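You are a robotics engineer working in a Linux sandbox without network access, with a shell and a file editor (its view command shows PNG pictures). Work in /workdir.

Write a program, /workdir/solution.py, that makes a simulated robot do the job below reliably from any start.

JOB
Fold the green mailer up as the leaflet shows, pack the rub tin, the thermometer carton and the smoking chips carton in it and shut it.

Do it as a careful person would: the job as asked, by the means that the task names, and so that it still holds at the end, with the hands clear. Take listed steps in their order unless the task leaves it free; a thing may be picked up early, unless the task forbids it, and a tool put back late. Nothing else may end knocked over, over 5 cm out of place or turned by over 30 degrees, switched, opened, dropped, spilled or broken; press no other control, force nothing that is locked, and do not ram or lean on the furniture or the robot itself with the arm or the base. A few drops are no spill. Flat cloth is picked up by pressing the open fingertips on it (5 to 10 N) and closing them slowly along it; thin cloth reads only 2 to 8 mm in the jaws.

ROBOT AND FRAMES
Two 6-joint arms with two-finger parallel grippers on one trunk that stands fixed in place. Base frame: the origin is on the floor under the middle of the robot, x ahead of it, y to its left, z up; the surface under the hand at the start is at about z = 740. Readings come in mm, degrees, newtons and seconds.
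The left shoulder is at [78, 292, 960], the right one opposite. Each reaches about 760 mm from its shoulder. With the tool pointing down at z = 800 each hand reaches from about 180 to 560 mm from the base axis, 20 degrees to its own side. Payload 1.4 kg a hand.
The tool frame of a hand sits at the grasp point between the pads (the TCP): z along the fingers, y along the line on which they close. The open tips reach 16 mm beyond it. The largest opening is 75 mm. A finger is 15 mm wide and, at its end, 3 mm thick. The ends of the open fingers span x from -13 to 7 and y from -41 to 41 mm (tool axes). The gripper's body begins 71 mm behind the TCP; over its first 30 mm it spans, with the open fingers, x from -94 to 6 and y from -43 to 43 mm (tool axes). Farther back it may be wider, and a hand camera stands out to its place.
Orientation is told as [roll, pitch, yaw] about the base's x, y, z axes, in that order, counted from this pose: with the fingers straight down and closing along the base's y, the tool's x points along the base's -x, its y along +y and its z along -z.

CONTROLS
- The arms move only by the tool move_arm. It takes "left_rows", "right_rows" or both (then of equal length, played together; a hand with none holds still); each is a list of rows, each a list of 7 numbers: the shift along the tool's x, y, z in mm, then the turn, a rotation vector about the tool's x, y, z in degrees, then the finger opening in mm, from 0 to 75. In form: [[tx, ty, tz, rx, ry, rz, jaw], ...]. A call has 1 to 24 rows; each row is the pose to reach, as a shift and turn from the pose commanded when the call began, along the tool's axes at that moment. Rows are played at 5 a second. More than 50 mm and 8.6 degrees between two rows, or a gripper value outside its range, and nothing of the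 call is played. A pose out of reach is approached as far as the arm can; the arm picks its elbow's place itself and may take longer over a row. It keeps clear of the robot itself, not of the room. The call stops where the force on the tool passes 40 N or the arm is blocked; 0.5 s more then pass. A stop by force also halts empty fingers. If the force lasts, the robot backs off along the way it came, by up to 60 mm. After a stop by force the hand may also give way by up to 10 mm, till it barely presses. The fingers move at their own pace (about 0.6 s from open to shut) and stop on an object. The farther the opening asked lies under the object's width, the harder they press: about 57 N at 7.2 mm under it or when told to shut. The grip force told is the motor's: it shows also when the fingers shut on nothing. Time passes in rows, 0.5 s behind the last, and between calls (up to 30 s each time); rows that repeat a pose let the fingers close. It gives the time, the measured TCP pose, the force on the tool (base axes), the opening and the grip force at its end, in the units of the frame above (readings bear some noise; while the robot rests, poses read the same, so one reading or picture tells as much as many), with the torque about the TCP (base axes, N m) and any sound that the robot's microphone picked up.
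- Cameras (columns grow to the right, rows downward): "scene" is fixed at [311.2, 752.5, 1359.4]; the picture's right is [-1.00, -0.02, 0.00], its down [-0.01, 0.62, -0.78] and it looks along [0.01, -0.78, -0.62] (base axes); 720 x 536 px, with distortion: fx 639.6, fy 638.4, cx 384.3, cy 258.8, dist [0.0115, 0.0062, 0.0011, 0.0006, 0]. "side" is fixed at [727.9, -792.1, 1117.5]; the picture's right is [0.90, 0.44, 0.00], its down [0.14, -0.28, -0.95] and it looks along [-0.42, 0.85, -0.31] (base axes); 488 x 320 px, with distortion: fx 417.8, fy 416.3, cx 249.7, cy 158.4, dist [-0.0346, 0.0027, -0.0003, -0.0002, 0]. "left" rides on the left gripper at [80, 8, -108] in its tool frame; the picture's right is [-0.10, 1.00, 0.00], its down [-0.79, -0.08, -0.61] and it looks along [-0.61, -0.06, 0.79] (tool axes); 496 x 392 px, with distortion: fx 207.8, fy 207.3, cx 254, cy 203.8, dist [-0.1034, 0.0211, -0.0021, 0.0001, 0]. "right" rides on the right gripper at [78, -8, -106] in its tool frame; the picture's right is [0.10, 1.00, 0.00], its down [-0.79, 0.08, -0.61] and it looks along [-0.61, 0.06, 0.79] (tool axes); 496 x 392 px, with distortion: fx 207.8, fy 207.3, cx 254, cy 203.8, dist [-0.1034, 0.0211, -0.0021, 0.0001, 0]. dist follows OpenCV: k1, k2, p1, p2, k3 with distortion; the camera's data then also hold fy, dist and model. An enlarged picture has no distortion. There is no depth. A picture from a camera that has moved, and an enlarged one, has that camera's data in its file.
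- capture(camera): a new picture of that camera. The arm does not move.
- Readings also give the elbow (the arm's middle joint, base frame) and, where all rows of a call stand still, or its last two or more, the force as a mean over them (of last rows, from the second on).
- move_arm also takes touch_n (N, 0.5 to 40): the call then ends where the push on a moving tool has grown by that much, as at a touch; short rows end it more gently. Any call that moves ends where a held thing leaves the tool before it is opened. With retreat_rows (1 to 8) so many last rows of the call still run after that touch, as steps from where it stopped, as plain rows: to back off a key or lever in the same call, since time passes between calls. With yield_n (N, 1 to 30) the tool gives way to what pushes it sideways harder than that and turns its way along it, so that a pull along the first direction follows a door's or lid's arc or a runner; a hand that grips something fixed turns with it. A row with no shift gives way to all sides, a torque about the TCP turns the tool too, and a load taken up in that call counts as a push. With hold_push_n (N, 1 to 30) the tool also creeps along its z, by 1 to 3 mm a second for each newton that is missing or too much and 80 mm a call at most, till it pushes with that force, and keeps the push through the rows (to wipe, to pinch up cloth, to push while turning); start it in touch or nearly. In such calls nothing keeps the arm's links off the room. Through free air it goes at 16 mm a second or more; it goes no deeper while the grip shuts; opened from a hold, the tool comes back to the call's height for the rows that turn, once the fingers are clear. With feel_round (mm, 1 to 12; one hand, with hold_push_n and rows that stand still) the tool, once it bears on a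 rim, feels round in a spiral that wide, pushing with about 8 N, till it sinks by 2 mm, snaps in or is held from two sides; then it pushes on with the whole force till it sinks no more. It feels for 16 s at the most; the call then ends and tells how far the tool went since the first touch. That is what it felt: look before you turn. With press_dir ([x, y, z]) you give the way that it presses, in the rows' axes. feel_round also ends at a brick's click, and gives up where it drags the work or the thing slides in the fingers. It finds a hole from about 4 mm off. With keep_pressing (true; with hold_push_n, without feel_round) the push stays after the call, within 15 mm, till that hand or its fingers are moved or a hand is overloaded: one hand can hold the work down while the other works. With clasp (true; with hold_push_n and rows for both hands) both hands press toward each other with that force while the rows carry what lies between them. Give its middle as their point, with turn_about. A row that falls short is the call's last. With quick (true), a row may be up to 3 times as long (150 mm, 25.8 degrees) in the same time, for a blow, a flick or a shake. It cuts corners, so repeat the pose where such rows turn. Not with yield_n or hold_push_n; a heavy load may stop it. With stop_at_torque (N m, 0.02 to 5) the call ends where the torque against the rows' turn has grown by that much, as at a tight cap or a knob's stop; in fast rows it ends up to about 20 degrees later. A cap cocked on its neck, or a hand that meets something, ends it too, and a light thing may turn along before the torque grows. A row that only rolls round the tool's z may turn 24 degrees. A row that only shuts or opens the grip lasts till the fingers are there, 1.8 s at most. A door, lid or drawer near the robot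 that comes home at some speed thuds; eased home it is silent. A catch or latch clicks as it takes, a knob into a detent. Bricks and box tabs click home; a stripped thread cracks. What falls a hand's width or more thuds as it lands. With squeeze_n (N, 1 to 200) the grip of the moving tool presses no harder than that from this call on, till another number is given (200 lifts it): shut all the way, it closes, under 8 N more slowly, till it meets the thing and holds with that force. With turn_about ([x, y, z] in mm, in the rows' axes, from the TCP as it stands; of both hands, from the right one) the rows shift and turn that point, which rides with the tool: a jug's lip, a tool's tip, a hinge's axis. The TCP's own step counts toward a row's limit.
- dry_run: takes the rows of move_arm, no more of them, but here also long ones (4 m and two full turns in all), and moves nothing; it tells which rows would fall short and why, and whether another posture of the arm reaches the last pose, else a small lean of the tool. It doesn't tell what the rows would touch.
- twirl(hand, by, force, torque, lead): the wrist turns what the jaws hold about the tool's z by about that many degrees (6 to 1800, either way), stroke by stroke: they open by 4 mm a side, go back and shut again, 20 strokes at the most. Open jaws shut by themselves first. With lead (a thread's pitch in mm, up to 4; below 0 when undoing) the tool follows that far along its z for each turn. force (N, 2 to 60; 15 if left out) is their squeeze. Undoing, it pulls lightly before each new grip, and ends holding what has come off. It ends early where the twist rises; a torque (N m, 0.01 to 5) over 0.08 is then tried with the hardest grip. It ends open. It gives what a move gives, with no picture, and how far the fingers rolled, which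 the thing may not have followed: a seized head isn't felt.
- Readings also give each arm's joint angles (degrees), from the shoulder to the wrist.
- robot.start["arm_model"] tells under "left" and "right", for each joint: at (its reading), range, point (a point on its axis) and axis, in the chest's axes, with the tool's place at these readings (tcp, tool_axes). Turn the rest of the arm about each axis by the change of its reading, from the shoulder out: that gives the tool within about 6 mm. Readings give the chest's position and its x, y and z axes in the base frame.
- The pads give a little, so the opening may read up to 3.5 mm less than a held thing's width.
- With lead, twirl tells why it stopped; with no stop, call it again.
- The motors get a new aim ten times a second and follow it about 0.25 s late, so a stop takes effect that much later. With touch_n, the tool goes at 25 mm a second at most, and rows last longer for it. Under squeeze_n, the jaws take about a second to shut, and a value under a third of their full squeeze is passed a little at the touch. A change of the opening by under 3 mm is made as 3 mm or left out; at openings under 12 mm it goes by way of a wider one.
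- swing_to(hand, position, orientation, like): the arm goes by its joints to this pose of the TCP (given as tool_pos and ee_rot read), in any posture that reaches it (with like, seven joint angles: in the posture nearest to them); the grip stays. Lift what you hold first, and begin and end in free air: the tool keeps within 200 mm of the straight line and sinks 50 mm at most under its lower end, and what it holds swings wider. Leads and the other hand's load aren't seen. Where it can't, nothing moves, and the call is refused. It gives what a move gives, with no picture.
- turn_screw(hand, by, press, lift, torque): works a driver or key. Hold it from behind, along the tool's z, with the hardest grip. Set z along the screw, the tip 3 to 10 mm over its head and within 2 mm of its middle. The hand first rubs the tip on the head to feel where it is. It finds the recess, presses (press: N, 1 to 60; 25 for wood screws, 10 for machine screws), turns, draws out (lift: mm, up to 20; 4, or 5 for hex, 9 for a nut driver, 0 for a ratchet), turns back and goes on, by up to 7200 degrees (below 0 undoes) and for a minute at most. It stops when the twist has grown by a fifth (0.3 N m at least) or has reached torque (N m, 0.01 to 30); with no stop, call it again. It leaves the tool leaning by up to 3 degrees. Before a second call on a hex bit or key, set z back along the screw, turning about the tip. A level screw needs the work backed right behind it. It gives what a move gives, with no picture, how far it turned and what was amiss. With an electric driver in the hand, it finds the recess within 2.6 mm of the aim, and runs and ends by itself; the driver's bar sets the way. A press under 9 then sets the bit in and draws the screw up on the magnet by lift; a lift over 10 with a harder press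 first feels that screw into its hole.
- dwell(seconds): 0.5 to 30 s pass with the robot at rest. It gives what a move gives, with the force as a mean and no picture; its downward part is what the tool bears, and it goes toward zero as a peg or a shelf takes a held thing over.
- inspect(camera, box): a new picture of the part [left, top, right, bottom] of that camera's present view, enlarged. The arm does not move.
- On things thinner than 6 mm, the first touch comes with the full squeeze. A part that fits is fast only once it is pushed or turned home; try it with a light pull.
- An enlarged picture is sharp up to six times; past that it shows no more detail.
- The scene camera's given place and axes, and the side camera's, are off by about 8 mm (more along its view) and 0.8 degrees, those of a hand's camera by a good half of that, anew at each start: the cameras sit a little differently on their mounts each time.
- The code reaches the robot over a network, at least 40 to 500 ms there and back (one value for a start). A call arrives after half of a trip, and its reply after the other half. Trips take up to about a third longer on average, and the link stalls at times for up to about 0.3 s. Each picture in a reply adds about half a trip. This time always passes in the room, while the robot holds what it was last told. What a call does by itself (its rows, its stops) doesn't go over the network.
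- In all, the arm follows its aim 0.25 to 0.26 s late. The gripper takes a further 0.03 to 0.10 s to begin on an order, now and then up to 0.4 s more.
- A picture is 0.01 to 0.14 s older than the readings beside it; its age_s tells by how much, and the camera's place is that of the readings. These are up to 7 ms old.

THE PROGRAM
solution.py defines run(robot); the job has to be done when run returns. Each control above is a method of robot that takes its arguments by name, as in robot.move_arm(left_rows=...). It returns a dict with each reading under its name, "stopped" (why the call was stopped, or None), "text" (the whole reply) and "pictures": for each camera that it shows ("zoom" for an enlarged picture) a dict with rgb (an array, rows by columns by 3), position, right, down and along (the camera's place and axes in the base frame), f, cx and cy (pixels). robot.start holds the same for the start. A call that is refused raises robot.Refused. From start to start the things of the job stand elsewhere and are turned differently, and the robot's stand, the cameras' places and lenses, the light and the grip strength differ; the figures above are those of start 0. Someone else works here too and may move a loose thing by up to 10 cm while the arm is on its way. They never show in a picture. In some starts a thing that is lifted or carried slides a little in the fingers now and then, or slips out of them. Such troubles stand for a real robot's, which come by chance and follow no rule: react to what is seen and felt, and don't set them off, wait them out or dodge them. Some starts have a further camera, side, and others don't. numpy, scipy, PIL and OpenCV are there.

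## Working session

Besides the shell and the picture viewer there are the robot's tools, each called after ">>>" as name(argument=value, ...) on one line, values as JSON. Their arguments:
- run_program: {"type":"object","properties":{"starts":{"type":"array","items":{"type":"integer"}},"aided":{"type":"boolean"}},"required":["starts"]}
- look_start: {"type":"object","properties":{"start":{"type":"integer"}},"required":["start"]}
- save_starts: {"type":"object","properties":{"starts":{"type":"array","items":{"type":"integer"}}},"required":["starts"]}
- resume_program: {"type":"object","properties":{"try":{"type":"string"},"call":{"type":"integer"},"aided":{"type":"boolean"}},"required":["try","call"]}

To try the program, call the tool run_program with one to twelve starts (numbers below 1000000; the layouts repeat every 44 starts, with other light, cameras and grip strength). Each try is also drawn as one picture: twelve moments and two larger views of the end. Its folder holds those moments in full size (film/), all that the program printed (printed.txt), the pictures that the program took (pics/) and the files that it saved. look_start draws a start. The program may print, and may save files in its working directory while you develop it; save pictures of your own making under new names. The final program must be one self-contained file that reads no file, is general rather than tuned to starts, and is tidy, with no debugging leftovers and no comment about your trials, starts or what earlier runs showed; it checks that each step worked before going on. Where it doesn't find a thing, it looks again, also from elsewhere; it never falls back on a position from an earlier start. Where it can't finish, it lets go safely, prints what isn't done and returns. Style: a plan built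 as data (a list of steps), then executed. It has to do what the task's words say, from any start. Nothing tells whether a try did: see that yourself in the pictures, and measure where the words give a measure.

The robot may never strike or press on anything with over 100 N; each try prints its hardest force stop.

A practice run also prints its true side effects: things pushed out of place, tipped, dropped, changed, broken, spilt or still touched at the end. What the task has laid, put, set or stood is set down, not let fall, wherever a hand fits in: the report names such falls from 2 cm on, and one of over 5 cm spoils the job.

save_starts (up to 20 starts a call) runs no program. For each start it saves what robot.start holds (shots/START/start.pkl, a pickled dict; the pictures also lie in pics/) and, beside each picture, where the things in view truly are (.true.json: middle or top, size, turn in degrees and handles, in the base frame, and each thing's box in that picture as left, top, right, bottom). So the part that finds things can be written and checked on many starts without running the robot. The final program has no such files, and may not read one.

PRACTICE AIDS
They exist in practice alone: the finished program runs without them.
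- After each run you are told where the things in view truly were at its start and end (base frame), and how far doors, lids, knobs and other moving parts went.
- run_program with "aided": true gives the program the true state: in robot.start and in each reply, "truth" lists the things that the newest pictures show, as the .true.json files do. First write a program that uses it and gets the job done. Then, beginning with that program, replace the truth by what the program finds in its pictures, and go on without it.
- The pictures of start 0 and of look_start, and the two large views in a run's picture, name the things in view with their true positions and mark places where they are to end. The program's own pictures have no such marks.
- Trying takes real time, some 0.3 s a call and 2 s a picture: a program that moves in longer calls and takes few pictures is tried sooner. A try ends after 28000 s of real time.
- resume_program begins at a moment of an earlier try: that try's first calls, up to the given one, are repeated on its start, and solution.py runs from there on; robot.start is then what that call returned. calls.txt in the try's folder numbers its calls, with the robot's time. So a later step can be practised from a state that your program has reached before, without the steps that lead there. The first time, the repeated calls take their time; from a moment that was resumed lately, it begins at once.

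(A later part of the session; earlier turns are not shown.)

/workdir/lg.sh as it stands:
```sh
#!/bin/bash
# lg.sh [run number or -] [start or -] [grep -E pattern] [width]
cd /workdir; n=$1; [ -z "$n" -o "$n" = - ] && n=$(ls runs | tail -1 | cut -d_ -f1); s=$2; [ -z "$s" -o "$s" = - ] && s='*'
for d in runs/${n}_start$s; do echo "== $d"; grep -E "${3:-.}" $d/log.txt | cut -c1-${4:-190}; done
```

```bash
cd /workdir; ./lg.sh - 16 | sed -n '/## 7/,$p' | cut -c1-170
```

```text
## 7 slide the blank on t=205.8 {}
  look lrs 1249/66 e 8,-2,0 d 0,0,2 0,0,2 -1,0,-1 bw=51 {}
## 8 start the front wall t=205.8 {}
  look lr 802/67 e 8,-2,0 d 0,0,2 0,0,2 fw=1 bw=51 l=0 {}
  look r 190/31 e 8,-2,0 d 0,0,0 fw=1 {}
  pinch 24 r 108,-46,4 e 0,0,-1 F 0,-1,29 w70 {rfe=7 fw=23}
  pinch 36 r 108,-45,3 e 0,2,-2 F 0,-2,29 w69 {fw=36}
  look r 392/22 e 9,-3,0 d 0,0,2 fw=12 bw=51 {rfe=0 fw=13}
## 9 stand the back wall up t=252.0 {}
  look lrs 1223/48 e 8,-3,0 d 1,0,2 0,1,2 -1,-1,0 fw=13 bw=51 l=0 {}
  look rs 527/6 e 9,0,0 d 0,-1,-1 0,2,0 bw=50 l=0 tf=1 {}
  swung r 48,-62,157 e 0,7,2 F 0,4,1 w0 {bw=86 l=6}
  bear 155 a=154 f=17.5 r 44,-19,32 e 6,1,-9 F -1,6,10 w0 {lbe=-44 bw=153 rbe=-44 l=3}
  look rs 551/10 e 8,-2,0 d 1,0,3 -1,0,-1 l=2 fw=13 bw=92!150 lbe=-21 rbe=-23 {lbe=-23 bw=150 rbe=-23}
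## 10 slide the blank to the working place t=311.0 {}
  look lrs 918/41 e 8,-3,0 d 0,0,2 0,0,2 -1,0,-1 fw=13 bw=92!150 {}
  drag 5/4 0 5,5 l -211,49,10 e -1,0,5 F -1,-6,7 w0 r 211,52,10 e 1,0,5 F 0,-7,10 w0 {x=410}
  look lrs 895/52 e 6,-3,-1 d 0,0,0 1,0,0 -3,0,0 fw=14 bw=88!150 {}
  drag 2/1 0 4,4 l -211,20,8 e -1,6,3 F -1,-5,9 w0 r 212,18,8 e 2,6,3 F 0,-5,8 w0 {x=413}
  look lrs 944/43 e 5,-2,-1 d 0,0,0 2,0,1 -3,0,0 fw=14 bw=87!150 {}
## 11 stand the front wall up t=340.0 {}
  look lrs 921/47 e 8,-2,-1 d 0,0,1 0,0,2 0,0,0 fw=14 bw=87!150 l=2 {}
  look r 229/18 e 8,-2,-1 d 0,0,0 fw=13 bw=88 {bw=88 l=1}
  bear 155 a=154 f=22.0 r -4,1,26 e 2,2,-3 F 0,-6,18 w0 {x=427 yaw=-86 lfe=-37 rfe=-37 fw=151}
  look rs 653/4 e 9,-3,-1 d -1,0,2 -2,-1,0 l=1 fw=90 bw=88 lfe=-14!-17 rfe=-18 {lfe=-17 rfe=-17 fw=89}
## 12 fold the right ears in t=396.8 {}
  look lr 489/72 e 8,-3,-1 d 0,0,2 0,0,2 fw=88 bw=88 l=1 {}
  look r 209/6 e 8,-3,0 d 0,0,2 bw=88 l=1 rbe=-22 rfe=-17 {x=422 y=0 yaw=-90 fw=88}
  ear r 59,47,22 e 6,4,-2 F 1,-1,-1 w0 {bw=75 rbe=163}
  ear r 57,-46,21 e 3,-3,1 F 3,1,1 w0 {rfe=164 rbe=85}
  look r 265/9 e 7,-2,0 d 0,0,1 bw=77 l=-1 rbe=87 rfe=35!90 {rfe=90}
  ear r 57,-46,20 e 4,-4,1 F 4,1,1 w0 {rfe=166}
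  look r 268/8 e 6,-2,0 d 0,0,2 bw=77 l=-1 rbe=88 rfe=86!94 {rfe=94}
## 13 fold the left ears in t=480.8 {}
  look lr 544/35 e 7,-2,0 d -1,0,2 0,0,2 fw=87 bw=76 l=-0 {}
  look l 290/12 e 9,-1,0 d 0,0,1 bw=76 l=1 lbe=-20 lfe=-18 {}
  ear l -60,48,22 e -7,5,-1 F -1,-1,1 w0 {x=424 lbe=167}
  ear l -56,-48,21 e -3,-5,1 F -3,2,1 w0 {lfe=167 lbe=87}
  look l 290/16 e 7,-2,0 d 0,0,1 bw=76 l=0 lbe=87 lfe=35!91 {lfe=91}
  ear l -56,-47,20 e -3,-4,0 F -3,1,1 w0 {lfe=170}
  look l 275/14 e 7,-3,0 d 0,0,1 bw=76 l=-0 lbe=88 lfe=35!95 {y=2 lfe=95}
  ear l -57,-48,21 e -4,-5,1 F -3,1,1 w0 {lfe=171}
  look l 288/16 e 7,-3,0 d 0,0,1 bw=76 l=-0 lbe=89 lfe=35!98 {lfe=98}
  ear l -58,-48,21 e -5,-5,1 F -3,1,1 w0 {lfe=172}
  TROUBLE the left ears do not stay in {lfe=100}
## 13r fold the left ears in t=614.1 {x=414 y=-10 rfe=83}
  look lr 643/21 e 8,-2,-1 d 1,1,2 0,0,2 fw=88 bw=76 l=1 {}
  look l 299/9 e 8,-3,0 d 0,0,1 bw=77 l=-0 lbe=91!87 lfe=86!99 {x=422 y=0}
## 14 roll the right side over t=636.2 {}
  look lr 612/34 e 8,-3,0 d 0,0,2 -1,0,1 fw=87 bw=77 l=0 row=-1 rwt=1 riw=1 {}
  look r 226/5 e 5,-3,-1 d 0,1,-2 fw=87 bw=87 row=-1 rwt=1 riw=1 {x=424 y=-4 tilt=2 lbe=90 bw=85}
  tipped r 267,0,12 e 2,0,0 F -1,-1,1 w0 {x=418 yaw=-93 tilt=8 low=8 lfe=102 lbe=92}
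  roll 4 r 83,-7,129 e -5,-2,2 F 1,1,0 w40 {x=416 y=-7 tilt=2 low=2 lfe=104 lbe=94 row=88 rwt=7 riw=6 rbe=89}
  roll 7 r 46,-7,52 e 2,-2,-1 F 2,-2,3 w50 {x=414 yaw=-95 rfe=90 row=90 rwt=97 riw=22}
  STOP stopped in row 10 (right hand): the held thing left the tool; the commanded pose is now the measured one
  roll 10 r 84,-3,21 e -2,2,2 F 1,-1,3 w14 {x=417 y=-4 yaw=-93 tilt=0 lfe=103 rwt=69 riw=110}
  squeezed r 83,-3,21 e -2,2,1 F 1,0,9 w12 {rwt=73 riw=108}
  look lr 545/17 e 8,-2,0 d 0,0,1 0,0,1 fw=87 bw=84 l=2 row=89 rwt=82!75 riw=98!104 {lfe=100 lbe=87 rwt=75 riw=104}
## 15 roll the left side over t=694.9 {}
  look lr 562/16 e 7,-1,-1 d 0,0,0 0,0,0 fw=88 bw=83 l=3 low=-1 lwt=1 liw=1 {}
  look l 292/14 e 9,-1,-1 d 0,0,0 fw=88 bw=83 low=-2 lwt=1 liw=1 {x=420 y=2 yaw=-89}
  tipped l -270,-3,11 e -5,-3,-1 F 0,0,0 w0 {tilt=8}
  roll 4 l -84,-9,126 e 5,-4,0 F -1,2,1 w40 {tilt=0 lwt=7 low=88 liw=6}
  roll 7 l -46,-12,48 e -2,-7,-6 F 0,0,2 w49 {lwt=93 low=90 liw=32 lbe=90}
  STOP stopped in row 10 (left hand): the held thing left the tool; the commanded pose is now the measured one
   >> heard: click
  roll 10 l -84,-12,15 e 2,-7,-4 F 1,3,2 w13 {lwt=80 liw=100 lfe=90}
  squeezed l -85,-12,15 e 1,-7,-5 F -1,-1,9 w13 {}
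  look lr 558/5 e 7,-1,0 d 0,0,1 0,0,1 fw=88 bw=86 l=5!0 low=91 lwt=82 liw=98 {bw=88}
## 16 pack the thermometer carton t=752.2 {}
  look lrss 1199/2 e 8,-1,0 d 0,1,0 0,-1,1 -1,0,-1 -1,0,-1 bw=86 l=6!0 tf=1 {}
  near the 1.7 6,-6,-1 {}
  gripped r 407,-43,5 e 3,-1,1 F 0,0,0 w41 {}
  look lr 467/52 e 7,0,0 d 0,2,0 0,-2,2 bw=86 l=4!0 {the=394,-128,841,-89,3}
  down r 6,3,14 e 0,-1,4 F 0,0,5 w41 {bw=87 the=424,7,752,-89,3}
  near the 3.4 8,-3,1 {yaw=-91 l=-1 the=423,7,751,-90,0}
## 17 pack the smoking chips carton t=796.1 {}
  look lrss 1255/11 e 7,-1,0 d 1,1,0 0,-1,1 -1,0,0 -1,0,-1 bw=86 l=3!-1 tf=1 {}
  near smo 1.3 18,2,-1 {}
  gripped l -313,191,6 e 1,2,1 F 1,3,0 w53 {}
  look lr 538/98 e 7,-3,-1 d 0,2,1 0,-2,1 bw=87 l=-0 {smo=392,137,846,89,2}
  down l -7,2,26 e -1,-1,0 F -1,-2,2 w53 {l=-7 smo=420,2,768,88,3}
  near smo 2.2 10,-2,-1 {x=417 l=-1 smo=419,2,767,89,0}
## 18 pack the rub tin t=847.7 {}
  look lrss 1210/4 e 7,-1,0 d 0,1,0 1,-1,1 -2,0,-1 -1,0,-1 bw=87 l=0 tf=0 {}
  near rub 1.7 9,3,0 {}
  gripped l -373,-75,7 e 0,2,-1 F 0,0,0 w56 {}
  look lr 491/101 e 8,-2,-1 d 0,2,2 0,-2,1 bw=87 l=0 {rub=393,134,840,-91,2}
  down l 1,10,48 e 8,6,6 F 3,3,4 w56 {x=419 yaw=-89 l=-5 smo=420,3,768,91,4 rub=424,-7,784,-92,4}
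  near rub 1.9 10,-2,-1 {l=-1 smo=420,3,767,91,0 rub=419,-5,783,-92,0}
## 19 bend the lid's flap t=896.1 {}
  look lrss 1222/13 e 7,0,-1 d 0,1,0 1,-1,1 -2,1,-1 -1,0,-2 bw=87 l=1 tf=-2 {}
  TROUBLE the left arm does not reach [495. 112. 1013.] {}
## 19r bend the lid's flap t=906.7 {}
  look lrss 1324/4 e 6,-1,0 d 1,2,1 1,-2,1 -3,0,0 -2,0,-2 bw=87 l=-0 tf=-2 {}
  TROUBLE the left arm does not reach [492. 112. 1013.] {}
## 19rr bend the lid's flap t=916.4 {}
  look lrss 1291/7 e 6,-1,-1 d 1,1,0 1,-2,1 -3,0,-1 -2,0,-2 bw=87 l=-0 tf=-2 {}
  TROUBLE the left arm does not reach [492. 111. 1013.] {}
FAILED bend the lid's flap {x=419 y=3 yaw=-89 lwt=80 low=90 liw=100 lfe=90 rfe=90 lbe=90 fw=88 row=90 rwt=76 bw=88 riw=104 rbe=90}
```

```bash
cd /workdir && ./lg.sh - 0 | sed -n '/## 3/,$p' | grep -v '^  near\|gripped\|^  down' | cut -c1-150
```

```text
## 3 clear the blank's way t=32.9 {}
  things the -6,2,-2 smo 11,-7,-2 rub 14,-2,-1 {}
  things the -5,-3,-1 smo 10,-1,-1 rub 14,-1,-1 {}
## 4 bring the blank before the robot t=66.0 {}
  look lrs 1181/44 e 2,-2,-1 d 1,-1,2 -1,1,0 -2,-2,0 {}
  drag 7/6 0 4,4 l -141,123,9 e 0,-1,4 F 2,-5,9 w0 r 69,147,5 e 1,1,0 F 2,-4,6 w0 {x=304 y=-1 yaw=-90}
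  look lrs 1176/21 e 4,0,-1 d 0,-1,-2 0,1,-1 -1,0,0 {}
## 5 clear the room for folding t=90.5 {}
  things the -5,-3,-1 smo 9,-3,-2 rub 14,-1,-2 {}
  things the -7,2,-1 smo 10,-6,-2 rub 9,-5,-2 {}
## 6 start the back wall t=125.2 {}
  look lr 929/64 e 4,-2,-1 d 1,1,3 -1,-1,-1 bw=1 l=-1 {}
  look r 305/47 e 2,0,-1 d 0,0,0 bw=1 {}
  pinch 24 r 107,29,-5 e -1,-17,-11 F -1,-3,29 w43 {}
  look rs 597/9 e 4,-1,-1 d 0,0,0 0,0,0 bw=1 l=-1 tf=0 {}
  look r 302/47 e 1,0,-1 d 0,0,-1 bw=1 {}
  pinch 24 r 106,40,-1 e -2,-6,-6 F -1,1,29 w70 {rbe=8 bw=23}
  pinch 51 r 104,40,-7 e -4,-6,-13 F 2,4,23 w64 {bw=49 low=-3}
  look rs 587/10 e 3,0,-1 d 0,0,1 -1,0,-1 bw=12 l=-1 tf=1 {rbe=0 bw=12 low=-0}
  swung r 48,-34,176 e 0,7,3 F 0,3,0 w0 {bw=114 l=8}
  look rs 755/26 e 4,0,-1 d 0,0,-2 -1,0,-1 bw=52 l=0 tf=1 {bw=52 l=1}
## 7 slide the blank on t=255.1 {}
  look lrs 1211/55 e 4,-1,-1 d 1,1,2 0,0,-1 -1,-1,-1 bw=53 {}
  drag 7/6 0 5,4 l -214,68,11 e 0,-2,6 F 1,-6,10 w0 r 209,79,5 e 3,1,0 F 1,-1,7 w0 {x=358 yaw=-88}
  look lrs 1164/76 e 1,-4,-1 d 1,0,-1 1,0,0 -4,-1,0 bw=49 {}
  drag 3/2 0 5,3 l -215,25,8 e -2,-2,3 F 1,-6,9 w0 r 208,24,7 e 1,5,2 F -1,-4,6 w0 {x=370 y=2}
  look lrs 1212/81 e 2,-4,-2 d 1,1,-1 1,0,0 -3,-1,0 bw=48!52 {}
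## 8 start the front wall t=295.5 {}
  look lr 865/60 e 3,-4,-2 d 0,1,1 0,-1,0 fw=1 bw=49 l=-0 {}
  look r 228/32 e 4,-1,-2 d 0,0,0 fw=1 {}
  pinch 24 r 108,-46,1 e 0,0,-5 F -1,-1,28 w71 {rfe=7 fw=24}
  pinch 36 r 109,-45,0 e 1,1,-5 F 0,-2,28 w69 {fw=36}
  look r 436/28 e 5,-4,-2 d 0,0,0 fw=12 bw=49 {rfe=0 fw=13}
## 9 stand the back wall up t=347.8 {}
  look lrs 1267/51 e 4,-4,-2 d 1,0,1 0,1,-1 -1,-2,-1 fw=13 bw=48!52 l=1 {}
  look rs 516/7 e 4,-3,-2 d 0,0,0 -1,0,-1 bw=48!52 l=1 tf=1 {}
  swung r 48,-63,157 e 0,6,3 F 0,2,0 w0 {bw=87 l=6}
  bear 155 a=156 f=17.5 r 44,-41,28 e 4,-20,-13 F -1,4,12 w0 {rbe=-68 bw=160 lbe=-68 l=13}
  look rs 482/16 e 4,-4,-2 d 1,0,0 -1,-1,0 l=4 fw=13 bw=96!158 lbe=-10!-36 rbe=-34 {rbe=-36 bw=158 lbe=-36 l=3}
## 10 slide the blank to the working place t=412.4 {}
  look lrs 810/57 e 4,-4,-2 d 0,0,2 0,0,0 -1,-1,-1 fw=13 bw=96!158 {}
  drag 6/5 0 5,4 l -211,63,12 e -1,1,7 F 0,-6,9 w0 r 212,50,6 e 3,-1,1 F 1,1,6 w0 {x=410}
  look lrs 935/75 e 1,-5,-1 d 0,0,-2 2,0,0 -4,-2,0 fw=13 bw=93!158 {}
  drag 3/2 0 4,4 l -213,21,8 e -1,-1,3 F 1,-6,8 w0 r 210,19,6 e 2,4,1 F 1,-5,6 w0 {x=424 y=4}
  look lrs 886/72 e 1,-5,-2 d 0,0,-3 2,0,0 -4,-2,0 fw=13 bw=91!158 {}
## 11 stand the front wall up t=451.7 {}
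  look lrs 848/66 e 3,-5,-1 d 1,0,1 0,0,0 -2,-1,-1 fw=13 bw=92!158 l=4 {}
  look r 218/58 e 2,1,-2 d 0,-1,-2 fw=13 bw=91 {bw=93}
  bear 155 a=154 f=19.0 r -4,4,28 e 2,0,-4 F -1,-5,14 w0 {x=437 yaw=-84 lfe=-28 rfe=-28 fw=149}
  look rs 362/7 e 3,-6,-2 d 0,1,1 -3,-1,1 l=3 fw=88 bw=92 lfe=-8!-12 rfe=-10 {lfe=-12 rfe=-12 fw=88}
## 12 fold the right ears in t=512.6 {}
  look lr 484/76 e 3,-6,-2 d 1,0,1 -1,0,1 fw=87 bw=93 l=3 {}
  look r 218/4 e 3,-6,-1 d 0,0,1 bw=93 l=3 rbe=-35 rfe=-12 {x=427 y=2 yaw=-89}
  ear r 60,45,20 e 7,4,-3 F 1,0,0 w0 {rbe=160 bw=79}
  ear r 56,-46,23 e 3,-3,3 F 2,0,0 w0 {rbe=86 rfe=166}
  look r 307/13 e 4,-5,-1 d 0,0,0 bw=81 l=-0 rbe=87 rfe=35!89 {rfe=89}
  ear r 56,-47,23 e 3,-4,3 F 3,-1,2 w0 {rfe=167}
  look r 299/16 e 4,-5,-1 d 0,0,0 bw=81 l=-0 rbe=88 rfe=35!94 {rfe=94}
  ear r 56,-47,23 e 3,-4,3 F 3,0,1 w0 {rfe=167}
  look r 302/14 e 4,-4,-1 d 0,0,0 bw=81 l=-0 rbe=89 rfe=35!97 {rfe=97}
  ear r 55,-47,24 e 2,-4,4 F 3,-1,1 w0 {rfe=167}
  TROUBLE the right ears do not stay in {rfe=98}
## 12r fold the right ears in t=659.4 {x=424 y=7 fw=81}
  look lr 519/74 e 3,-4,-2 d 0,0,1 0,0,0 fw=82 bw=81 l=0 {}
  look r 328/38 e 4,-3,-2 d 0,0,0 bw=81 l=1 rbe=90!86 rfe=87!98 {x=421 y=5 fw=88}
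## 13 fold the left ears in t=683.0 {}
  look lr 536/48 e 3,-3,-2 d 0,0,1 0,0,0 fw=87 bw=81 l=1 {}
  look l 263/16 e 3,-3,-1 d 0,0,0 bw=80 l=2 lbe=-32 lfe=-13 {}
  ear l -58,48,20 e -5,5,-3 F 0,0,0 w0 {lbe=164}
  ear l -57,-43,23 e -4,0,4 F -4,-2,2 w0 {lbe=89 lfe=162}
  look l 282/12 e 2,-5,-2 d 0,0,1 bw=79 l=1 lbe=87 lfe=85 {lfe=86}
## 14 roll the right side over t=744.6 {}
  look lr 605/27 e 3,-6,-2 d 1,0,1 -1,0,0 fw=87 bw=79 l=1 row=-1 rwt=1 riw=0 {}
  look r 260/12 e 2,-5,-2 d -1,0,0 fw=86 bw=89 row=-1 rwt=0 riw=0 {x=424 y=3 bw=89}
  tipped r 267,-1,14 e 2,-1,2 F 1,-2,0 w0 {x=426 yaw=-87 tilt=8 low=8 lbe=88}
  roll 4 r 84,-7,129 e -4,-2,3 F 0,1,0 w40 {x=423 tilt=0 row=88 rwt=7 riw=6 low=1}
  roll 7 r 42,-9,54 e -1,-4,0 F 1,-1,3 w50 {rbe=90 row=90 rwt=94 riw=26 lbe=89}
  roll 10 r 77,-8,25 e -8,-3,6 F 2,-2,3 w15 {rwt=70 riw=105 rfe=92}
  squeezed r 81,-7,23 e -5,-2,4 F 1,-2,10 w11 {x=425 rwt=74 rfe=90}
  look lr 514/14 e 2,-4,-2 d 1,-1,0 -1,0,0 fw=83 bw=89 l=4 row=90 rwt=82!76 riw=98!103 {rwt=76 bw=91 riw=103 l=1 fw=82}
## 15 roll the left side over t=806.7 {}
  look lr 525/10 e 3,-3,-2 d 0,0,0 -1,0,0 fw=82 bw=89 l=5!1 low=-1 lwt=1 liw=1 {}
  look l 291/10 e 3,-4,-1 d 0,0,-1 fw=88 bw=89 low=-1 lwt=1 liw=1 {fw=88}
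  tipped l -266,3,14 e -1,3,2 F 1,1,0 w0 {tilt=9}
  roll 4 l -83,-6,127 e 5,-1,1 F 0,1,0 w40 {y=1 tilt=0 liw=7 lwt=7 low=87 lfe=89}
  roll 7 l -44,-7,52 e 0,-2,-1 F -2,-1,3 w49 {liw=22 lwt=98}
  roll 10 l -79,-5,27 e 7,0,7 F -3,-3,9 w15 {liw=103 lwt=70 low=90 lbe=92 lfe=93}
  squeezed l -81,-4,25 e 5,1,6 F -2,-3,12 w15 {liw=106}
  look lr 482/33 e 3,-4,-2 d 1,-1,0 -1,1,-1 fw=88 bw=89 l=5!1 low=70!51 lwt=61!53 liw=51!60 {liw=60 lwt=53 low=51 lbe=89 lfe=86}
  TROUBLE the left side did not lock {}
## 15r roll the left side over t=876.3 {}
  look lr 538/33 e 2,-4,-2 d 0,0,-1 0,0,0 fw=89 bw=90 l=4 low=71!51 lwt=60!53 liw=50!60 {}
  look l 190/28 e 2,-4,-2 d 0,0,-1 fw=88 bw=90 low=71!51 lwt=60!53 liw=50!60 {}
  tipped l -266,3,13 e -1,3,1 F 1,-2,3 w0 {x=423 tilt=8}
  roll 4 l -81,-8,128 e 7,-3,1 F 0,1,0 w40 {y=-1 tilt=0}
  roll 7 l -61,-11,70 e -17,-6,16 F -6,-9,20 w50 {liw=34 lwt=81 lfe=90}
  roll 10 l -86,-5,64 e 0,0,45 F 0,-11,28 w22 {liw=39 low=39 lbe=87 lfe=83}
  squeezed l -90,-5,60 e -4,0,41 F 0,-11,31 w22 {liw=42 low=36}
  look lr 495/12 e 3,-4,-2 d 0,0,1 0,0,0 fw=88 bw=89 l=5!1 low=24 lwt=57!52 liw=56!60 {liw=60 lwt=52 low=24 lbe=89 lfe=86}
  TROUBLE the left side did not lock {}
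## 15rr roll the left side over t=944.3 {}
  look lr 566/7 e 2,-4,-2 d 0,1,0 0,-1,0 fw=89 bw=89 l=6!1 low=25 lwt=57!52 liw=56!60 {}
  look l 212/10 e 1,-6,-2 d 0,0,0 fw=88 bw=89 low=24 lwt=57!52 liw=56!60 {}
  tipped l -266,3,13 e -1,3,1 F 2,-4,3 w0 {tilt=8}
  roll 4 l -81,-8,128 e 7,-3,1 F 1,2,-1 w40 {tilt=0}
  roll 7 l -55,-17,39 e -11,-12,-15 F -2,0,1 w49 {liw=86 lwt=76 low=19 lbe=94 lfe=94}
  roll 10 l -83,-10,15 e 3,-5,-4 F 0,-1,2 w13 {liw=96 lwt=83 lbe=92 lfe=92}
  squeezed l -84,-8,15 e 1,-3,-4 F -1,-2,8 w5 {y=-3}
  look lr 513/14 e 2,-5,-1 d 0,0,0 0,0,0 fw=88 bw=88 l=6!1 low=24 lwt=57!52 liw=57 {y=-1 liw=60 lwt=52 low=24 lbe=89 lfe=86}
  TROUBLE the left side did not lock {}
FAILED roll the left side over {x=422 yaw=-88 rbe=90 row=90 rwt=77 liw=60 lwt=52 bw=91 riw=102 low=24 lbe=89 lfe=86 rfe=90 fw=88}
```

```bash
cd /workdir && ./lg.sh - 23 | sed -n '/## 4/,$p' | grep -v '^  near\|gripped\|^  down' | cut -c1-150 | head -60
```

```text
## 4 bring the blank before the robot t=107.6 {}
  look lrs 1566/55 e 4,5,1 d 0,0,3 0,0,3 -1,-1,0 {}
  drag 17/16 0 4,5 l 142,-11,9 e 3,-2,4 F 4,6,8 w0 r -46,169,8 e 4,-2,3 F -4,-5,10 w0 {x=433 y=-153 yaw=35}
  look lrs 1208/42 e 3,4,1 d -1,0,-1 1,0,2 -1,1,-2 {}
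  drag 17/16 0 4,4 l 185,88,6 e 0,-1,1 F -1,4,7 w0 r -115,91,8 e 5,1,3 F -3,-5,9 w0 {x=387 y=-113 yaw=-18}
  look lrs 1199/41 e 3,3,1 d 0,0,-1 1,0,0 -1,0,-1 {}
  drag 17/16 0 4,4 l 54,259,4 e -4,1,-1 F -4,0,8 w0 r -76,-52,6 e 1,4,1 F 5,-1,9 w0 {x=360 y=-41 yaw=-71}
  look lrs 1164/40 e 2,4,1 d 0,-1,0 1,1,0 -1,-1,1 {}
  drag 7/6 0 4,4 l -71,223,7 e -3,-1,2 F -3,-3,7 w0 r 44,-75,7 e -2,0,2 F 2,2,7 w0 {x=358 y=-13 yaw=-85}
  look lrs 1199/37 e 1,4,2 d 0,-1,0 0,1,-1 0,-1,1 {}
  drag 3/2 0 6,5 l -108,109,4 e -6,-1,-1 F -2,-6,7 w0 r 130,-8,6 e -1,-1,1 F 3,3,7 w0 {x=362 y=-7 yaw=-88}
  look lrs 1205/40 e 1,5,1 d 0,-1,0 1,1,-1 0,-1,1 {}
## 5 clear the room for folding t=272.0 {}
  things the 8,3,2 smo -8,10,1 rub -8,11,1 {}
## 6 start the back wall t=277.0 {}
  look lr 945/70 e 0,4,1 d 0,1,2 0,0,3 bw=1 l=-1 {}
  look r 282/51 e 1,4,2 d 0,0,-3 bw=1 {}
  pinch 9 r 109,37,2 e 1,-9,-4 F -3,2,30 w60 {}
  look rs 470/8 e 4,6,2 d -2,0,-3 3,0,2 bw=2 l=-2 tf=-1 {}
  look r 285/46 e 2,5,2 d 0,0,-2 bw=2 {}
  pinch 24 r 113,27,-7 e 5,-19,-13 F -1,-2,29 w45 {}
  look rs 469/8 e 4,6,1 d -1,-1,-3 3,1,2 bw=2 l=-2 tf=-1 {}
  look r 284/50 e 1,5,1 d 0,0,-2 bw=3 {}
  pinch 24 r 112,27,-7 e 4,-20,-13 F 1,0,29 w44 {x=364}
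  look rs 464/7 e 5,5,1 d -2,0,-2 3,0,2 bw=3 l=-2 tf=-1 {}
  look r 282/50 e 2,5,1 d 0,0,-2 bw=3 {}
  pinch 9 r 111,34,2 e 3,-12,-4 F -3,2,30 w54 {}
  look rs 471/6 e 4,5,1 d -2,0,-2 3,0,2 bw=3 l=-2 tf=-1 {}
  TROUBLE the back wall does not come off the table {}
## 6r start the back wall t=486.3 {}
  look lr 944/71 e 1,4,1 d 0,1,2 0,-1,3 bw=2 l=-2 {}
  look r 282/50 e 1,5,1 d 0,0,-3 bw=2 {}
  pinch 9 r 110,36,2 e 2,-10,-4 F -1,-1,29 w57 {}
  look rs 474/6 e 4,6,1 d -1,0,-2 3,1,3 bw=2 l=-2 tf=-1 {}
  look r 283/47 e 1,5,1 d 0,0,-2 bw=2 {}
  pinch 9 r 109,34,0 e 1,-13,-6 F 1,-2,30 w54 {}
  look rs 464/5 e 4,7,1 d -1,-1,-3 3,1,2 bw=2 l=-2 tf=-1 {}
  look r 286/46 e 2,6,1 d 0,0,-3 bw=2 {}
  pinch 24 r 111,26,-6 e 3,-20,-12 F 0,-1,27 w41 {x=366}
  look rs 462/7 e 4,7,1 d -1,0,-2 3,1,2 bw=3 l=-3 tf=-1 {}
  look r 285/45 e 2,6,1 d 0,0,-2 bw=3 {}
  pinch 9 r 109,33,0 e 1,-13,-5 F 1,-2,29 w50 {}
  look rs 463/9 e 5,7,1 d -2,0,-3 3,0,3 bw=3 l=-2 tf=-1 {}
  TROUBLE the back wall does not come off the table {}
## 6rr start the back wall t=697.1 {}
  look lr 946/71 e 2,5,1 d 0,1,2 0,-1,2 bw=2 l=-1 {}
  look r 282/54 e 2,5,1 d 0,0,-3 bw=2 {}
  pinch 24 r 112,31,-6 e 4,-15,-12 F -2,-1,29 w45 {}
  look rs 465/8 e 5,7,1 d -2,0,-3 3,0,2 bw=2 l=-2 tf=-1 {}
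  look r 282/49 e 2,6,1 d 0,0,-3 bw=2 {}
  pinch 9 r 109,36,2 e 1,-11,-4 F -1,2,30 w56 {x=368}
  look rs 470/7 e 4,7,2 d -2,0,-3 3,1,3 bw=3 l=-3 tf=-1 {}
  look r 290/39 e 2,6,2 d 0,0,-3 bw=3 {}
  pinch 9 r 109,36,2 e 1,-10,-4 F -1,0,30 w56 {yaw=-86}
  look rs 472/8 e 4,7,1 d -2,0,-3 3,1,3 bw=3 l=-2 tf=-1 {}
  look r 287/32 e 1,6,1 d 0,0,-2 bw=3 {}
  pinch 9 r 111,32,1 e 3,-14,-5 F 0,-3,30 w50 {}
  look rs 471/6 e 5,7,1 d -2,0,-3 4,0,3 bw=2 l=-2 tf=-1 {}
  TROUBLE the back wall does not come off the table {}
FAILED start the back wall {x=369 y=-8 yaw=-86}
```

```bash
cd /workdir; grep -l click runs/*/log.txt runs/*/printed.txt 2>/dev/null | tr '\n' ' '
```

```text
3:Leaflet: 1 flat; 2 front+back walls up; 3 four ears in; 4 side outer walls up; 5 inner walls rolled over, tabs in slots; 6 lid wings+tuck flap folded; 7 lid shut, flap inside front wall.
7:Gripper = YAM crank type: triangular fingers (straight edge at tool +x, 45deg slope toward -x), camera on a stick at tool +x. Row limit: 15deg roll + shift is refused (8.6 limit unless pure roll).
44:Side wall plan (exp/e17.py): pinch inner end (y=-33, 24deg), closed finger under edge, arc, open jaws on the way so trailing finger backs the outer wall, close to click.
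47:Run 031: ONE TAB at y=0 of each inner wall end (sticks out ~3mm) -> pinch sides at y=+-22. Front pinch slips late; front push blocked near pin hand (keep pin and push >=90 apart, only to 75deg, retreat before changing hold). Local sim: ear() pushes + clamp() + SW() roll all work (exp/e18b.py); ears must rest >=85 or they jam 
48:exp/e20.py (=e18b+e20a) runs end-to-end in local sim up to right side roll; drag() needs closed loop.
49:Run 032 (e20 real): walls 80/81 (k.state call 83), front ears OK, back ear push too LOW (finger gets under ear, wall sags 63->34). drag() didn't move. Roll reached row90,rwt61,riw118, no click (ridge must go down; ear corners lift it when walls lean). Idea: hold = clamp BACK EAR (keeps back wall upright).
runs/034_start16/log.txt runs/041_start16/log.txt runs/048_start16/log.txt runs/048_start2/log.txt 
```

```bash
cd /workdir && cat p/b_model.py; ls runs/048_start0/pics | tail -40 | tr '\n' ' '
```

```text
# ---------------------------------------------------------------- the mailer and the things

def mirrored_outline(points):
    return [(-x, y) for x, y in points[::-1]]


def both_halves(points):
    return points + mirrored_outline(points)


@dataclass
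class Panel:
    parent: Optional[str]
    hinge: tuple  # a point on the crease, in the flat blank
    outward: tuple  # the way from the crease into the panel
    outline: list


def make_panels():
    tuck = [(77.7, 222.2), (77.2, 268.4), (75.7, 276), (71.4, 282.7), (65, 287), (57.3, 288.6)]
    panels = {
        "bottom": Panel(None, (), (), both_halves([(93.2, -51.5), (93.2, 51.5)])),
        "front": Panel("bottom", (0, -51.5), (0, -1), both_halves([(90, -123), (90, -51.5)])),
        "back": Panel("bottom", (0, 51.5), (0, 1), both_halves([(90, 51.5), (90, 122.5)])),
        "lid": Panel("back", (0, 122.5), (0, 1), both_halves([(82, 122.5), (82, 222.2)])),
        "tuck": Panel("lid", (0, 222.2), (0, 1), both_halves(tuck)),
    }
    ear = [(90, 55.1), (133.8, 55.1), (137.5, 59), (137.5, 105.5), (112.6, 119.6), (90, 121.3)]
    wing = [(82, 125.2), (96.7, 128.4), (110.4, 134.8), (127.8, 148.7), (144.2, 168.8),
            (144.2, 194.8), (82, 217.3)]
    for side, s in (("right", 1), ("left", -1)):
        for name, parent, outline in (
                ("front_ear", "front", [(x, -y) for x, y in ear[::-1]]),
                ("back_ear", "back", ear),
                ("wing", "lid", wing),
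                ("outer", "bottom", [(93.2, -53), (164.3, -53), (164.3, 53), (93.2, 53)]),
                ("ridge", side + "_outer", [(164.3, -49.2), (171.2, -49), (171.2, 49), (164.3, 49.2)]),
                ("inner", side + "_ridge", [(171.2, -49), (240.5, -45.9), (240.5, 45.9), (171.2, 49)])):
            panels[f"{side}_{name}"] = Panel(parent, (s * outline[0][0], 0), (s, 0),
                                             outline if s > 0 else mirrored_outline(outline))
    return panels


PANELS = make_panels()
BLANK = np.array(both_halves([
    (0.1, -112.6), (4, -113.4), (7.4, -115.6), (9.7, -119), (10.5, -123), (91, -123), (91, -121.3),
    (112.6, -119.6), (137.5, -105.5), (137.5, -59), (133.8, -55.1), (133.8, -53), (165.4, -53),
    (165.4, -49.2), (240.5, -45.9), (240.5, 45.9), (165.4, 49.2), (165.4, 53), (133.8, 53),
    (133.8, 55.1), (137.5, 59), (137.5, 105.5), (112.6, 119.6), (91, 121.3), (91, 123.7),
    (82.8, 123.7), (82.8, 125.4), (96.7, 128.4), (110.4, 134.8), (127.8, 148.7), (144.2, 168.8),
    (144.2, 194.8), (83, 217), (83, 223.7), (77.8, 223.7), (77.2, 268.4), (75.7, 276),
    (71.4, 282.7), (65, 287), (57.3, 288.6)]))
BLANK_RIM = np.c_[BLANK, np.zeros(len(BLANK))]
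BLANK_MIDDLE = np.array([0, 48.0, 0])  # of the smallest circle round the blank


def frames(angles):
    """For each panel, the motion that takes it from the flat blank to its folded place."""
    out = {}
    for name, panel in PANELS.items():
        if panel.parent is None:
            out[name] = np.eye(4)
        else:
            fold = rot((panel.outward[1], -panel.outward[0], 0), angles.get(name, 0))
            out[name] = out[panel.parent] @ turned(fold, np.r_[panel.hinge, 1.5])
    return out


def on_panel(angles, name, x, y, z=0.0):
    """Where a point of the flat blank is at these angles, and its panel's inward normal."""
    F = frames(angles)[name]
    return apply(F, [x, y, z]), F[:3, 2]


def along_outline(outline, step):
    """Evenly spread points of an outline, with their outward normals."""
    points, normals = [], []
    for a, b in zip(outline, np.roll(outline, -1, 0)):
        length = np.linalg.norm(b - a)
        count = max(1, round(length / step))
        points += [a + (b - a) * (i + 0.5) / count for i in range(count)]
        normals += [np.array([b[1] - a[1], a[0] - b[0]]) / length] * count
    return np.array(points), np.array(normals)


@dataclass
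class Thing:
    size: tuple
    hue: float
    hue_spread: float

    def corners(self):
        """Of the thing in its own frame, which lies under its middle with x along it."""
        length, width, height = self.size
        return np.array([[x * length / 2, y * width / 2, z * height]
                         for z in (0, 1) for x, y in ((-1, -1), (1, -1), (1, 1), (-1, 1))])


# In the order of packing: the narrowest goes lowest, where the fingers have least room.
THINGS = {
    "thermometer carton": Thing((125, 42, 16), hue=215, hue_spread=22),
    "smoking chips carton": Thing((105, 54, 16), hue=45, hue_spread=12),
    "rub tin": Thing((95, 56, 16), hue=2, hue_spread=13),
}


426_left.json 426_left.png 427_right.json 427_right.png 431_right.json 431_right.png 449_left.json 449_left.png 450_right.json 450_right.png 452_left.json 452_left.png 453_right.json 453_right.png 459_left.json 459_left.png 477_left.json 477_left.png 478_right.json 478_right.png 485_left.json 485_left.png 486_right.json 486_right.png 491_left.json 491_left.png 509_left.json 509_left.png 510_right.json 510_right.png 517_left.json 517_left.png 518_right.json 518_right.png 524_left.json 524_left.png 541_left.json 541_left.png 542_right.json 542_right.png 
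```

```bash
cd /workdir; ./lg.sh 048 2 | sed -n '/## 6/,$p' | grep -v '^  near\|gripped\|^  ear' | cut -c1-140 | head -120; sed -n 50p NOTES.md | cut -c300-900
```

```text
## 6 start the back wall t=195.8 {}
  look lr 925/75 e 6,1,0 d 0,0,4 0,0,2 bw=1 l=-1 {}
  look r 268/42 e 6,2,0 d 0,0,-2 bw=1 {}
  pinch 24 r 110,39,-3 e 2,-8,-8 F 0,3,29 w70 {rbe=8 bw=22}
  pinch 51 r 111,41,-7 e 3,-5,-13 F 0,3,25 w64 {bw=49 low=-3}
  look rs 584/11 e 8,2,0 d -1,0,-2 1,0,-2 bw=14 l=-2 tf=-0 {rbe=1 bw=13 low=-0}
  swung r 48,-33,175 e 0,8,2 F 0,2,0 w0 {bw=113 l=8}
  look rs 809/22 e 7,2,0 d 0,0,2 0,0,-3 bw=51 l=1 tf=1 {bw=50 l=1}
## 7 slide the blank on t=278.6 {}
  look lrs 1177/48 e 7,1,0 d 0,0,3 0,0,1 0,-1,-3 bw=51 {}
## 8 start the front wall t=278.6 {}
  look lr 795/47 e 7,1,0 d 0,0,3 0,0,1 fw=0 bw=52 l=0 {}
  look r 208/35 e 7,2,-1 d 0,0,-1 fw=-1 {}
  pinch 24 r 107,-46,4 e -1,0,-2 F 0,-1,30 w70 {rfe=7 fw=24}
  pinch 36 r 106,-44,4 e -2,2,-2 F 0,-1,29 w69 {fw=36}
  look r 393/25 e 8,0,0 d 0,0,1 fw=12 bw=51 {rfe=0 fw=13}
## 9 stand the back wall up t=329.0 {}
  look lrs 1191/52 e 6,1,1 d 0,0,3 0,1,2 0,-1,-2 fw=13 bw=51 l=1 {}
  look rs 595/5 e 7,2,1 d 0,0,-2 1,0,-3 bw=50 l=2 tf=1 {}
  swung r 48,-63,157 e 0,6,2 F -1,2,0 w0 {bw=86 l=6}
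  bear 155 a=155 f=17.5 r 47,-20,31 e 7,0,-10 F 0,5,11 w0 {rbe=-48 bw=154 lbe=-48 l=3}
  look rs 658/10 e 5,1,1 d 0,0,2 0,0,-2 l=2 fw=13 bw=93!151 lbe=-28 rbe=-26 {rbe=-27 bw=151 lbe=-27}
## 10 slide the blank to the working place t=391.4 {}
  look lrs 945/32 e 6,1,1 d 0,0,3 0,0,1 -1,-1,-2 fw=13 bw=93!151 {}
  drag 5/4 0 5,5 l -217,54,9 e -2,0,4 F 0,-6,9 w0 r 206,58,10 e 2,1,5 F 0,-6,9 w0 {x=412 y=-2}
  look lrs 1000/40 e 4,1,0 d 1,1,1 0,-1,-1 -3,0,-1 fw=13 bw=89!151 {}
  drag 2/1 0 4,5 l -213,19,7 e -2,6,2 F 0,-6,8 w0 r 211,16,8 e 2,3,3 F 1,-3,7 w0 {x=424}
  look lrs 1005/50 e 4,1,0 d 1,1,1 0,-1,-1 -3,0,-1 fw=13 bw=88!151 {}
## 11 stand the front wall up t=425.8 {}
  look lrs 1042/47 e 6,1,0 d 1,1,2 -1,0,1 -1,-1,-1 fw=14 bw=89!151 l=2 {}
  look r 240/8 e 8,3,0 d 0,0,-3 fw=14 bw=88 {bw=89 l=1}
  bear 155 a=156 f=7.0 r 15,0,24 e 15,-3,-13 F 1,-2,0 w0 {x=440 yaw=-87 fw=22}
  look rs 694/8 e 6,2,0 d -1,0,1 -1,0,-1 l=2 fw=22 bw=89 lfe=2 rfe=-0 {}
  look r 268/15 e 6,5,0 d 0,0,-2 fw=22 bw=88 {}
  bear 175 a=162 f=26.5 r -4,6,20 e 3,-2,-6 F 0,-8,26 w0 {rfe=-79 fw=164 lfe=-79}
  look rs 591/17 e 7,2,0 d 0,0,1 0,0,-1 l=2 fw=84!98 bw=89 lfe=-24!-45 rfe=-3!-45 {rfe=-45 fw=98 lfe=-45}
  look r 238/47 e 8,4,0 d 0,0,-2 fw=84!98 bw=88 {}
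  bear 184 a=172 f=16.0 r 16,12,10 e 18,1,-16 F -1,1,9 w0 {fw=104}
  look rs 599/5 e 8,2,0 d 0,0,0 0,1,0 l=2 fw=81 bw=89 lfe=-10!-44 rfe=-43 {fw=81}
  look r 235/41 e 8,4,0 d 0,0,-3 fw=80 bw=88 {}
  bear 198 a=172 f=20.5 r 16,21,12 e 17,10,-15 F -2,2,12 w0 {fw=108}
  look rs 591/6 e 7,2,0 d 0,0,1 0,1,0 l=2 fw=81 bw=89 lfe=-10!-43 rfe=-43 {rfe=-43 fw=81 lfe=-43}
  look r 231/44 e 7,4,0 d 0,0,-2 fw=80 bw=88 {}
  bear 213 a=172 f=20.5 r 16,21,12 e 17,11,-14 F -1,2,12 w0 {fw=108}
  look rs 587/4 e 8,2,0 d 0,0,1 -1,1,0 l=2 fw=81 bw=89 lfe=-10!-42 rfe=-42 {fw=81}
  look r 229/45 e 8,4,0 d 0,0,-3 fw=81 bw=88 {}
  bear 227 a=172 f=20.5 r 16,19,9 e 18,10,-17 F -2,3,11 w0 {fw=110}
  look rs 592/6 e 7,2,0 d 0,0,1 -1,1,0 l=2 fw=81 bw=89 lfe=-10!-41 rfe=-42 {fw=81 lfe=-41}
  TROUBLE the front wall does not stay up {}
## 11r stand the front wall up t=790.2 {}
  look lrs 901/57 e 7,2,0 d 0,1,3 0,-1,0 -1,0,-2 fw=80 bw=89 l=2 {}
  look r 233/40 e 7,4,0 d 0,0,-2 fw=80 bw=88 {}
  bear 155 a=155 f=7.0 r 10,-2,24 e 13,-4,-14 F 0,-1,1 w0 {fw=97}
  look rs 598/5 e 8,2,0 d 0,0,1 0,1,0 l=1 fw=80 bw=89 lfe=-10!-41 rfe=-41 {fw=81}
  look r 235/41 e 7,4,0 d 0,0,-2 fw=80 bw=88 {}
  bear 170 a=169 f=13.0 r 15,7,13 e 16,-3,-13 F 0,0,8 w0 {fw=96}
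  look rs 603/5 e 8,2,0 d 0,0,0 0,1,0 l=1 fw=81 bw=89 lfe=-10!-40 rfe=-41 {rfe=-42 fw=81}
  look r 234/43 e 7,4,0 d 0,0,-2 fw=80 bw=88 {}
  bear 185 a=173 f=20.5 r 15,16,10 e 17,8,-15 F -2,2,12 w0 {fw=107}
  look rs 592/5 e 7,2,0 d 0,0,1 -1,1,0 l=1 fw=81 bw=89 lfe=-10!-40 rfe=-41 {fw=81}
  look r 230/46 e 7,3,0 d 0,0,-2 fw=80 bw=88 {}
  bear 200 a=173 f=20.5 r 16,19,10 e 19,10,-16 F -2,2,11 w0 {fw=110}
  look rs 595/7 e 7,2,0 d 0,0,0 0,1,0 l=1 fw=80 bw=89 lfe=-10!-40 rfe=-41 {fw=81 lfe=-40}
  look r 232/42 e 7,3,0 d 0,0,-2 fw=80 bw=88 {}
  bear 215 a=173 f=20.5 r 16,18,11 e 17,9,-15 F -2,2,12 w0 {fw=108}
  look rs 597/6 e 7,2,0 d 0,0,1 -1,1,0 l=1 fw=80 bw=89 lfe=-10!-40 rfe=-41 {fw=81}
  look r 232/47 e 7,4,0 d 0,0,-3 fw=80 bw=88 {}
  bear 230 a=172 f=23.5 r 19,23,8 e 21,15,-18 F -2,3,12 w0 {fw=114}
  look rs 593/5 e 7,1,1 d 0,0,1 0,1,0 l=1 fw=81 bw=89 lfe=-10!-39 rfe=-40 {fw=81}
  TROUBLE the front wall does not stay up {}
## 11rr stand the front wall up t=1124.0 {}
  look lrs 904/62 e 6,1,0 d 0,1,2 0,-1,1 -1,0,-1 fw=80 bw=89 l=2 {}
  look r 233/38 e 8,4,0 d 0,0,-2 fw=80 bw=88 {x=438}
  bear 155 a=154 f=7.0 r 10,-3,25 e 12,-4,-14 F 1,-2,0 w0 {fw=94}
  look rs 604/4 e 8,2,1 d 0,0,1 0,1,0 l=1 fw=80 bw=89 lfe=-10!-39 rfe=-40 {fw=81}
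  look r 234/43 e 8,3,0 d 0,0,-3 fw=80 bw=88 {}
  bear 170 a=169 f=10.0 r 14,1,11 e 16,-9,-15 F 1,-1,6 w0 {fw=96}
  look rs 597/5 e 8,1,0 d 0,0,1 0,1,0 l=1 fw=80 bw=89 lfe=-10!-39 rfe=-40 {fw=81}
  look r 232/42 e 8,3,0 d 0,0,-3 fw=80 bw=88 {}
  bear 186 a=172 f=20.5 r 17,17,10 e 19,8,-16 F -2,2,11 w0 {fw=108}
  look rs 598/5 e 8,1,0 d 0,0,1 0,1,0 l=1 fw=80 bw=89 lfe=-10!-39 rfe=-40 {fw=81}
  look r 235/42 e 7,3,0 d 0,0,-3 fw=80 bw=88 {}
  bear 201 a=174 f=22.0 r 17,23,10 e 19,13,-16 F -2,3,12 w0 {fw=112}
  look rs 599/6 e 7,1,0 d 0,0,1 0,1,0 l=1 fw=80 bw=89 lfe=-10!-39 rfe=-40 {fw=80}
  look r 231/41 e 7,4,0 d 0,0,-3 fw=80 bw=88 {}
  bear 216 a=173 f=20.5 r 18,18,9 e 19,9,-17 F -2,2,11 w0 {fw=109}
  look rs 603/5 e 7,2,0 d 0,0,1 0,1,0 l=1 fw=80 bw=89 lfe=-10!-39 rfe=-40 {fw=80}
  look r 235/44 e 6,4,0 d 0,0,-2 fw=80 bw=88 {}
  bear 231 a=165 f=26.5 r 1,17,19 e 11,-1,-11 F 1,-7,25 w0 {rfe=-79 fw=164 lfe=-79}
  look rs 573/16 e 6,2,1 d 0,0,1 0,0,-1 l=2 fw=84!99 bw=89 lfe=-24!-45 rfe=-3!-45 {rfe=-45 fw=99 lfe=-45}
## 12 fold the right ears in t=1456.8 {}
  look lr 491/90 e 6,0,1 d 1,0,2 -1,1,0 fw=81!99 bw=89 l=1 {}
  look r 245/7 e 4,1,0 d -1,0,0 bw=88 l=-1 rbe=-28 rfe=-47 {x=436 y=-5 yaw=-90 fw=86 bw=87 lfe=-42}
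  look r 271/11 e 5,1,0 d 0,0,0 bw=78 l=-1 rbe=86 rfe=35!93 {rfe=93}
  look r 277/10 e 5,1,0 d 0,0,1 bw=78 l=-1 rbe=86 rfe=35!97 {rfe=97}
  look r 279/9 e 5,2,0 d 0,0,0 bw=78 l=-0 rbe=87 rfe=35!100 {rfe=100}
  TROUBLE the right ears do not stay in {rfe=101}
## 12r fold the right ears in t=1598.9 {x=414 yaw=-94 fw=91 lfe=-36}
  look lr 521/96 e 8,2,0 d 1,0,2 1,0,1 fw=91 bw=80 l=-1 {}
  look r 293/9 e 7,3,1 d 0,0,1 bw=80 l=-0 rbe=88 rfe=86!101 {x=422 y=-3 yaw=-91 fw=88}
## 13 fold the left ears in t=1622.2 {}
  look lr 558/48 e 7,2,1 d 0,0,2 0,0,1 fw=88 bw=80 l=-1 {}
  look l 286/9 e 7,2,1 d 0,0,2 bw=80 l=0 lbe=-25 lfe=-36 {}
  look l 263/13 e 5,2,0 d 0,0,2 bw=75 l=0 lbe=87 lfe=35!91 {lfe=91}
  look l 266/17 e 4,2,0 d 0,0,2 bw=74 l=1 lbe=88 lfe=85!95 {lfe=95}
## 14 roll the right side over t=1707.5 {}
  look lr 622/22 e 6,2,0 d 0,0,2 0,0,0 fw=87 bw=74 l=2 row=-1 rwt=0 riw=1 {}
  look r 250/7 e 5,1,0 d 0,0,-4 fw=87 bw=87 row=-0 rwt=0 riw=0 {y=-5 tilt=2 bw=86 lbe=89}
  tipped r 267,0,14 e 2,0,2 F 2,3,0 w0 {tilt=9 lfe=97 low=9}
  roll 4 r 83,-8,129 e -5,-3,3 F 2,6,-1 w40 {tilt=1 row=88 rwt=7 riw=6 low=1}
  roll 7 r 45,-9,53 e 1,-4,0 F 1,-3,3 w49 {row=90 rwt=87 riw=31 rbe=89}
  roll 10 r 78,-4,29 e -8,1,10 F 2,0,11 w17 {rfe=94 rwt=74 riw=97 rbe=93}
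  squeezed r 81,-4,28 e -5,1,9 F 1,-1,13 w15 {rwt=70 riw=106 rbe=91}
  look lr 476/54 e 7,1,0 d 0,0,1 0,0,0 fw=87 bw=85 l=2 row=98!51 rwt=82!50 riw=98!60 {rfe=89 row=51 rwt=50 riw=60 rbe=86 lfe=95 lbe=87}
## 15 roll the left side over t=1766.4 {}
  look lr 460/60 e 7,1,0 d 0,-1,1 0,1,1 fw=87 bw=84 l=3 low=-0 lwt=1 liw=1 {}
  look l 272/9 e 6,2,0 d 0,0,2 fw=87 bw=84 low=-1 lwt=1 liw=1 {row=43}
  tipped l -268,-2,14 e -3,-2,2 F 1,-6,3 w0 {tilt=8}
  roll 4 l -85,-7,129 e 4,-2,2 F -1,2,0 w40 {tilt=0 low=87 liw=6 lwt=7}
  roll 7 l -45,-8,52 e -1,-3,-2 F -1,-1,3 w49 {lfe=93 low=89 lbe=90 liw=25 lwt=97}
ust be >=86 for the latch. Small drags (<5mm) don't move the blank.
```

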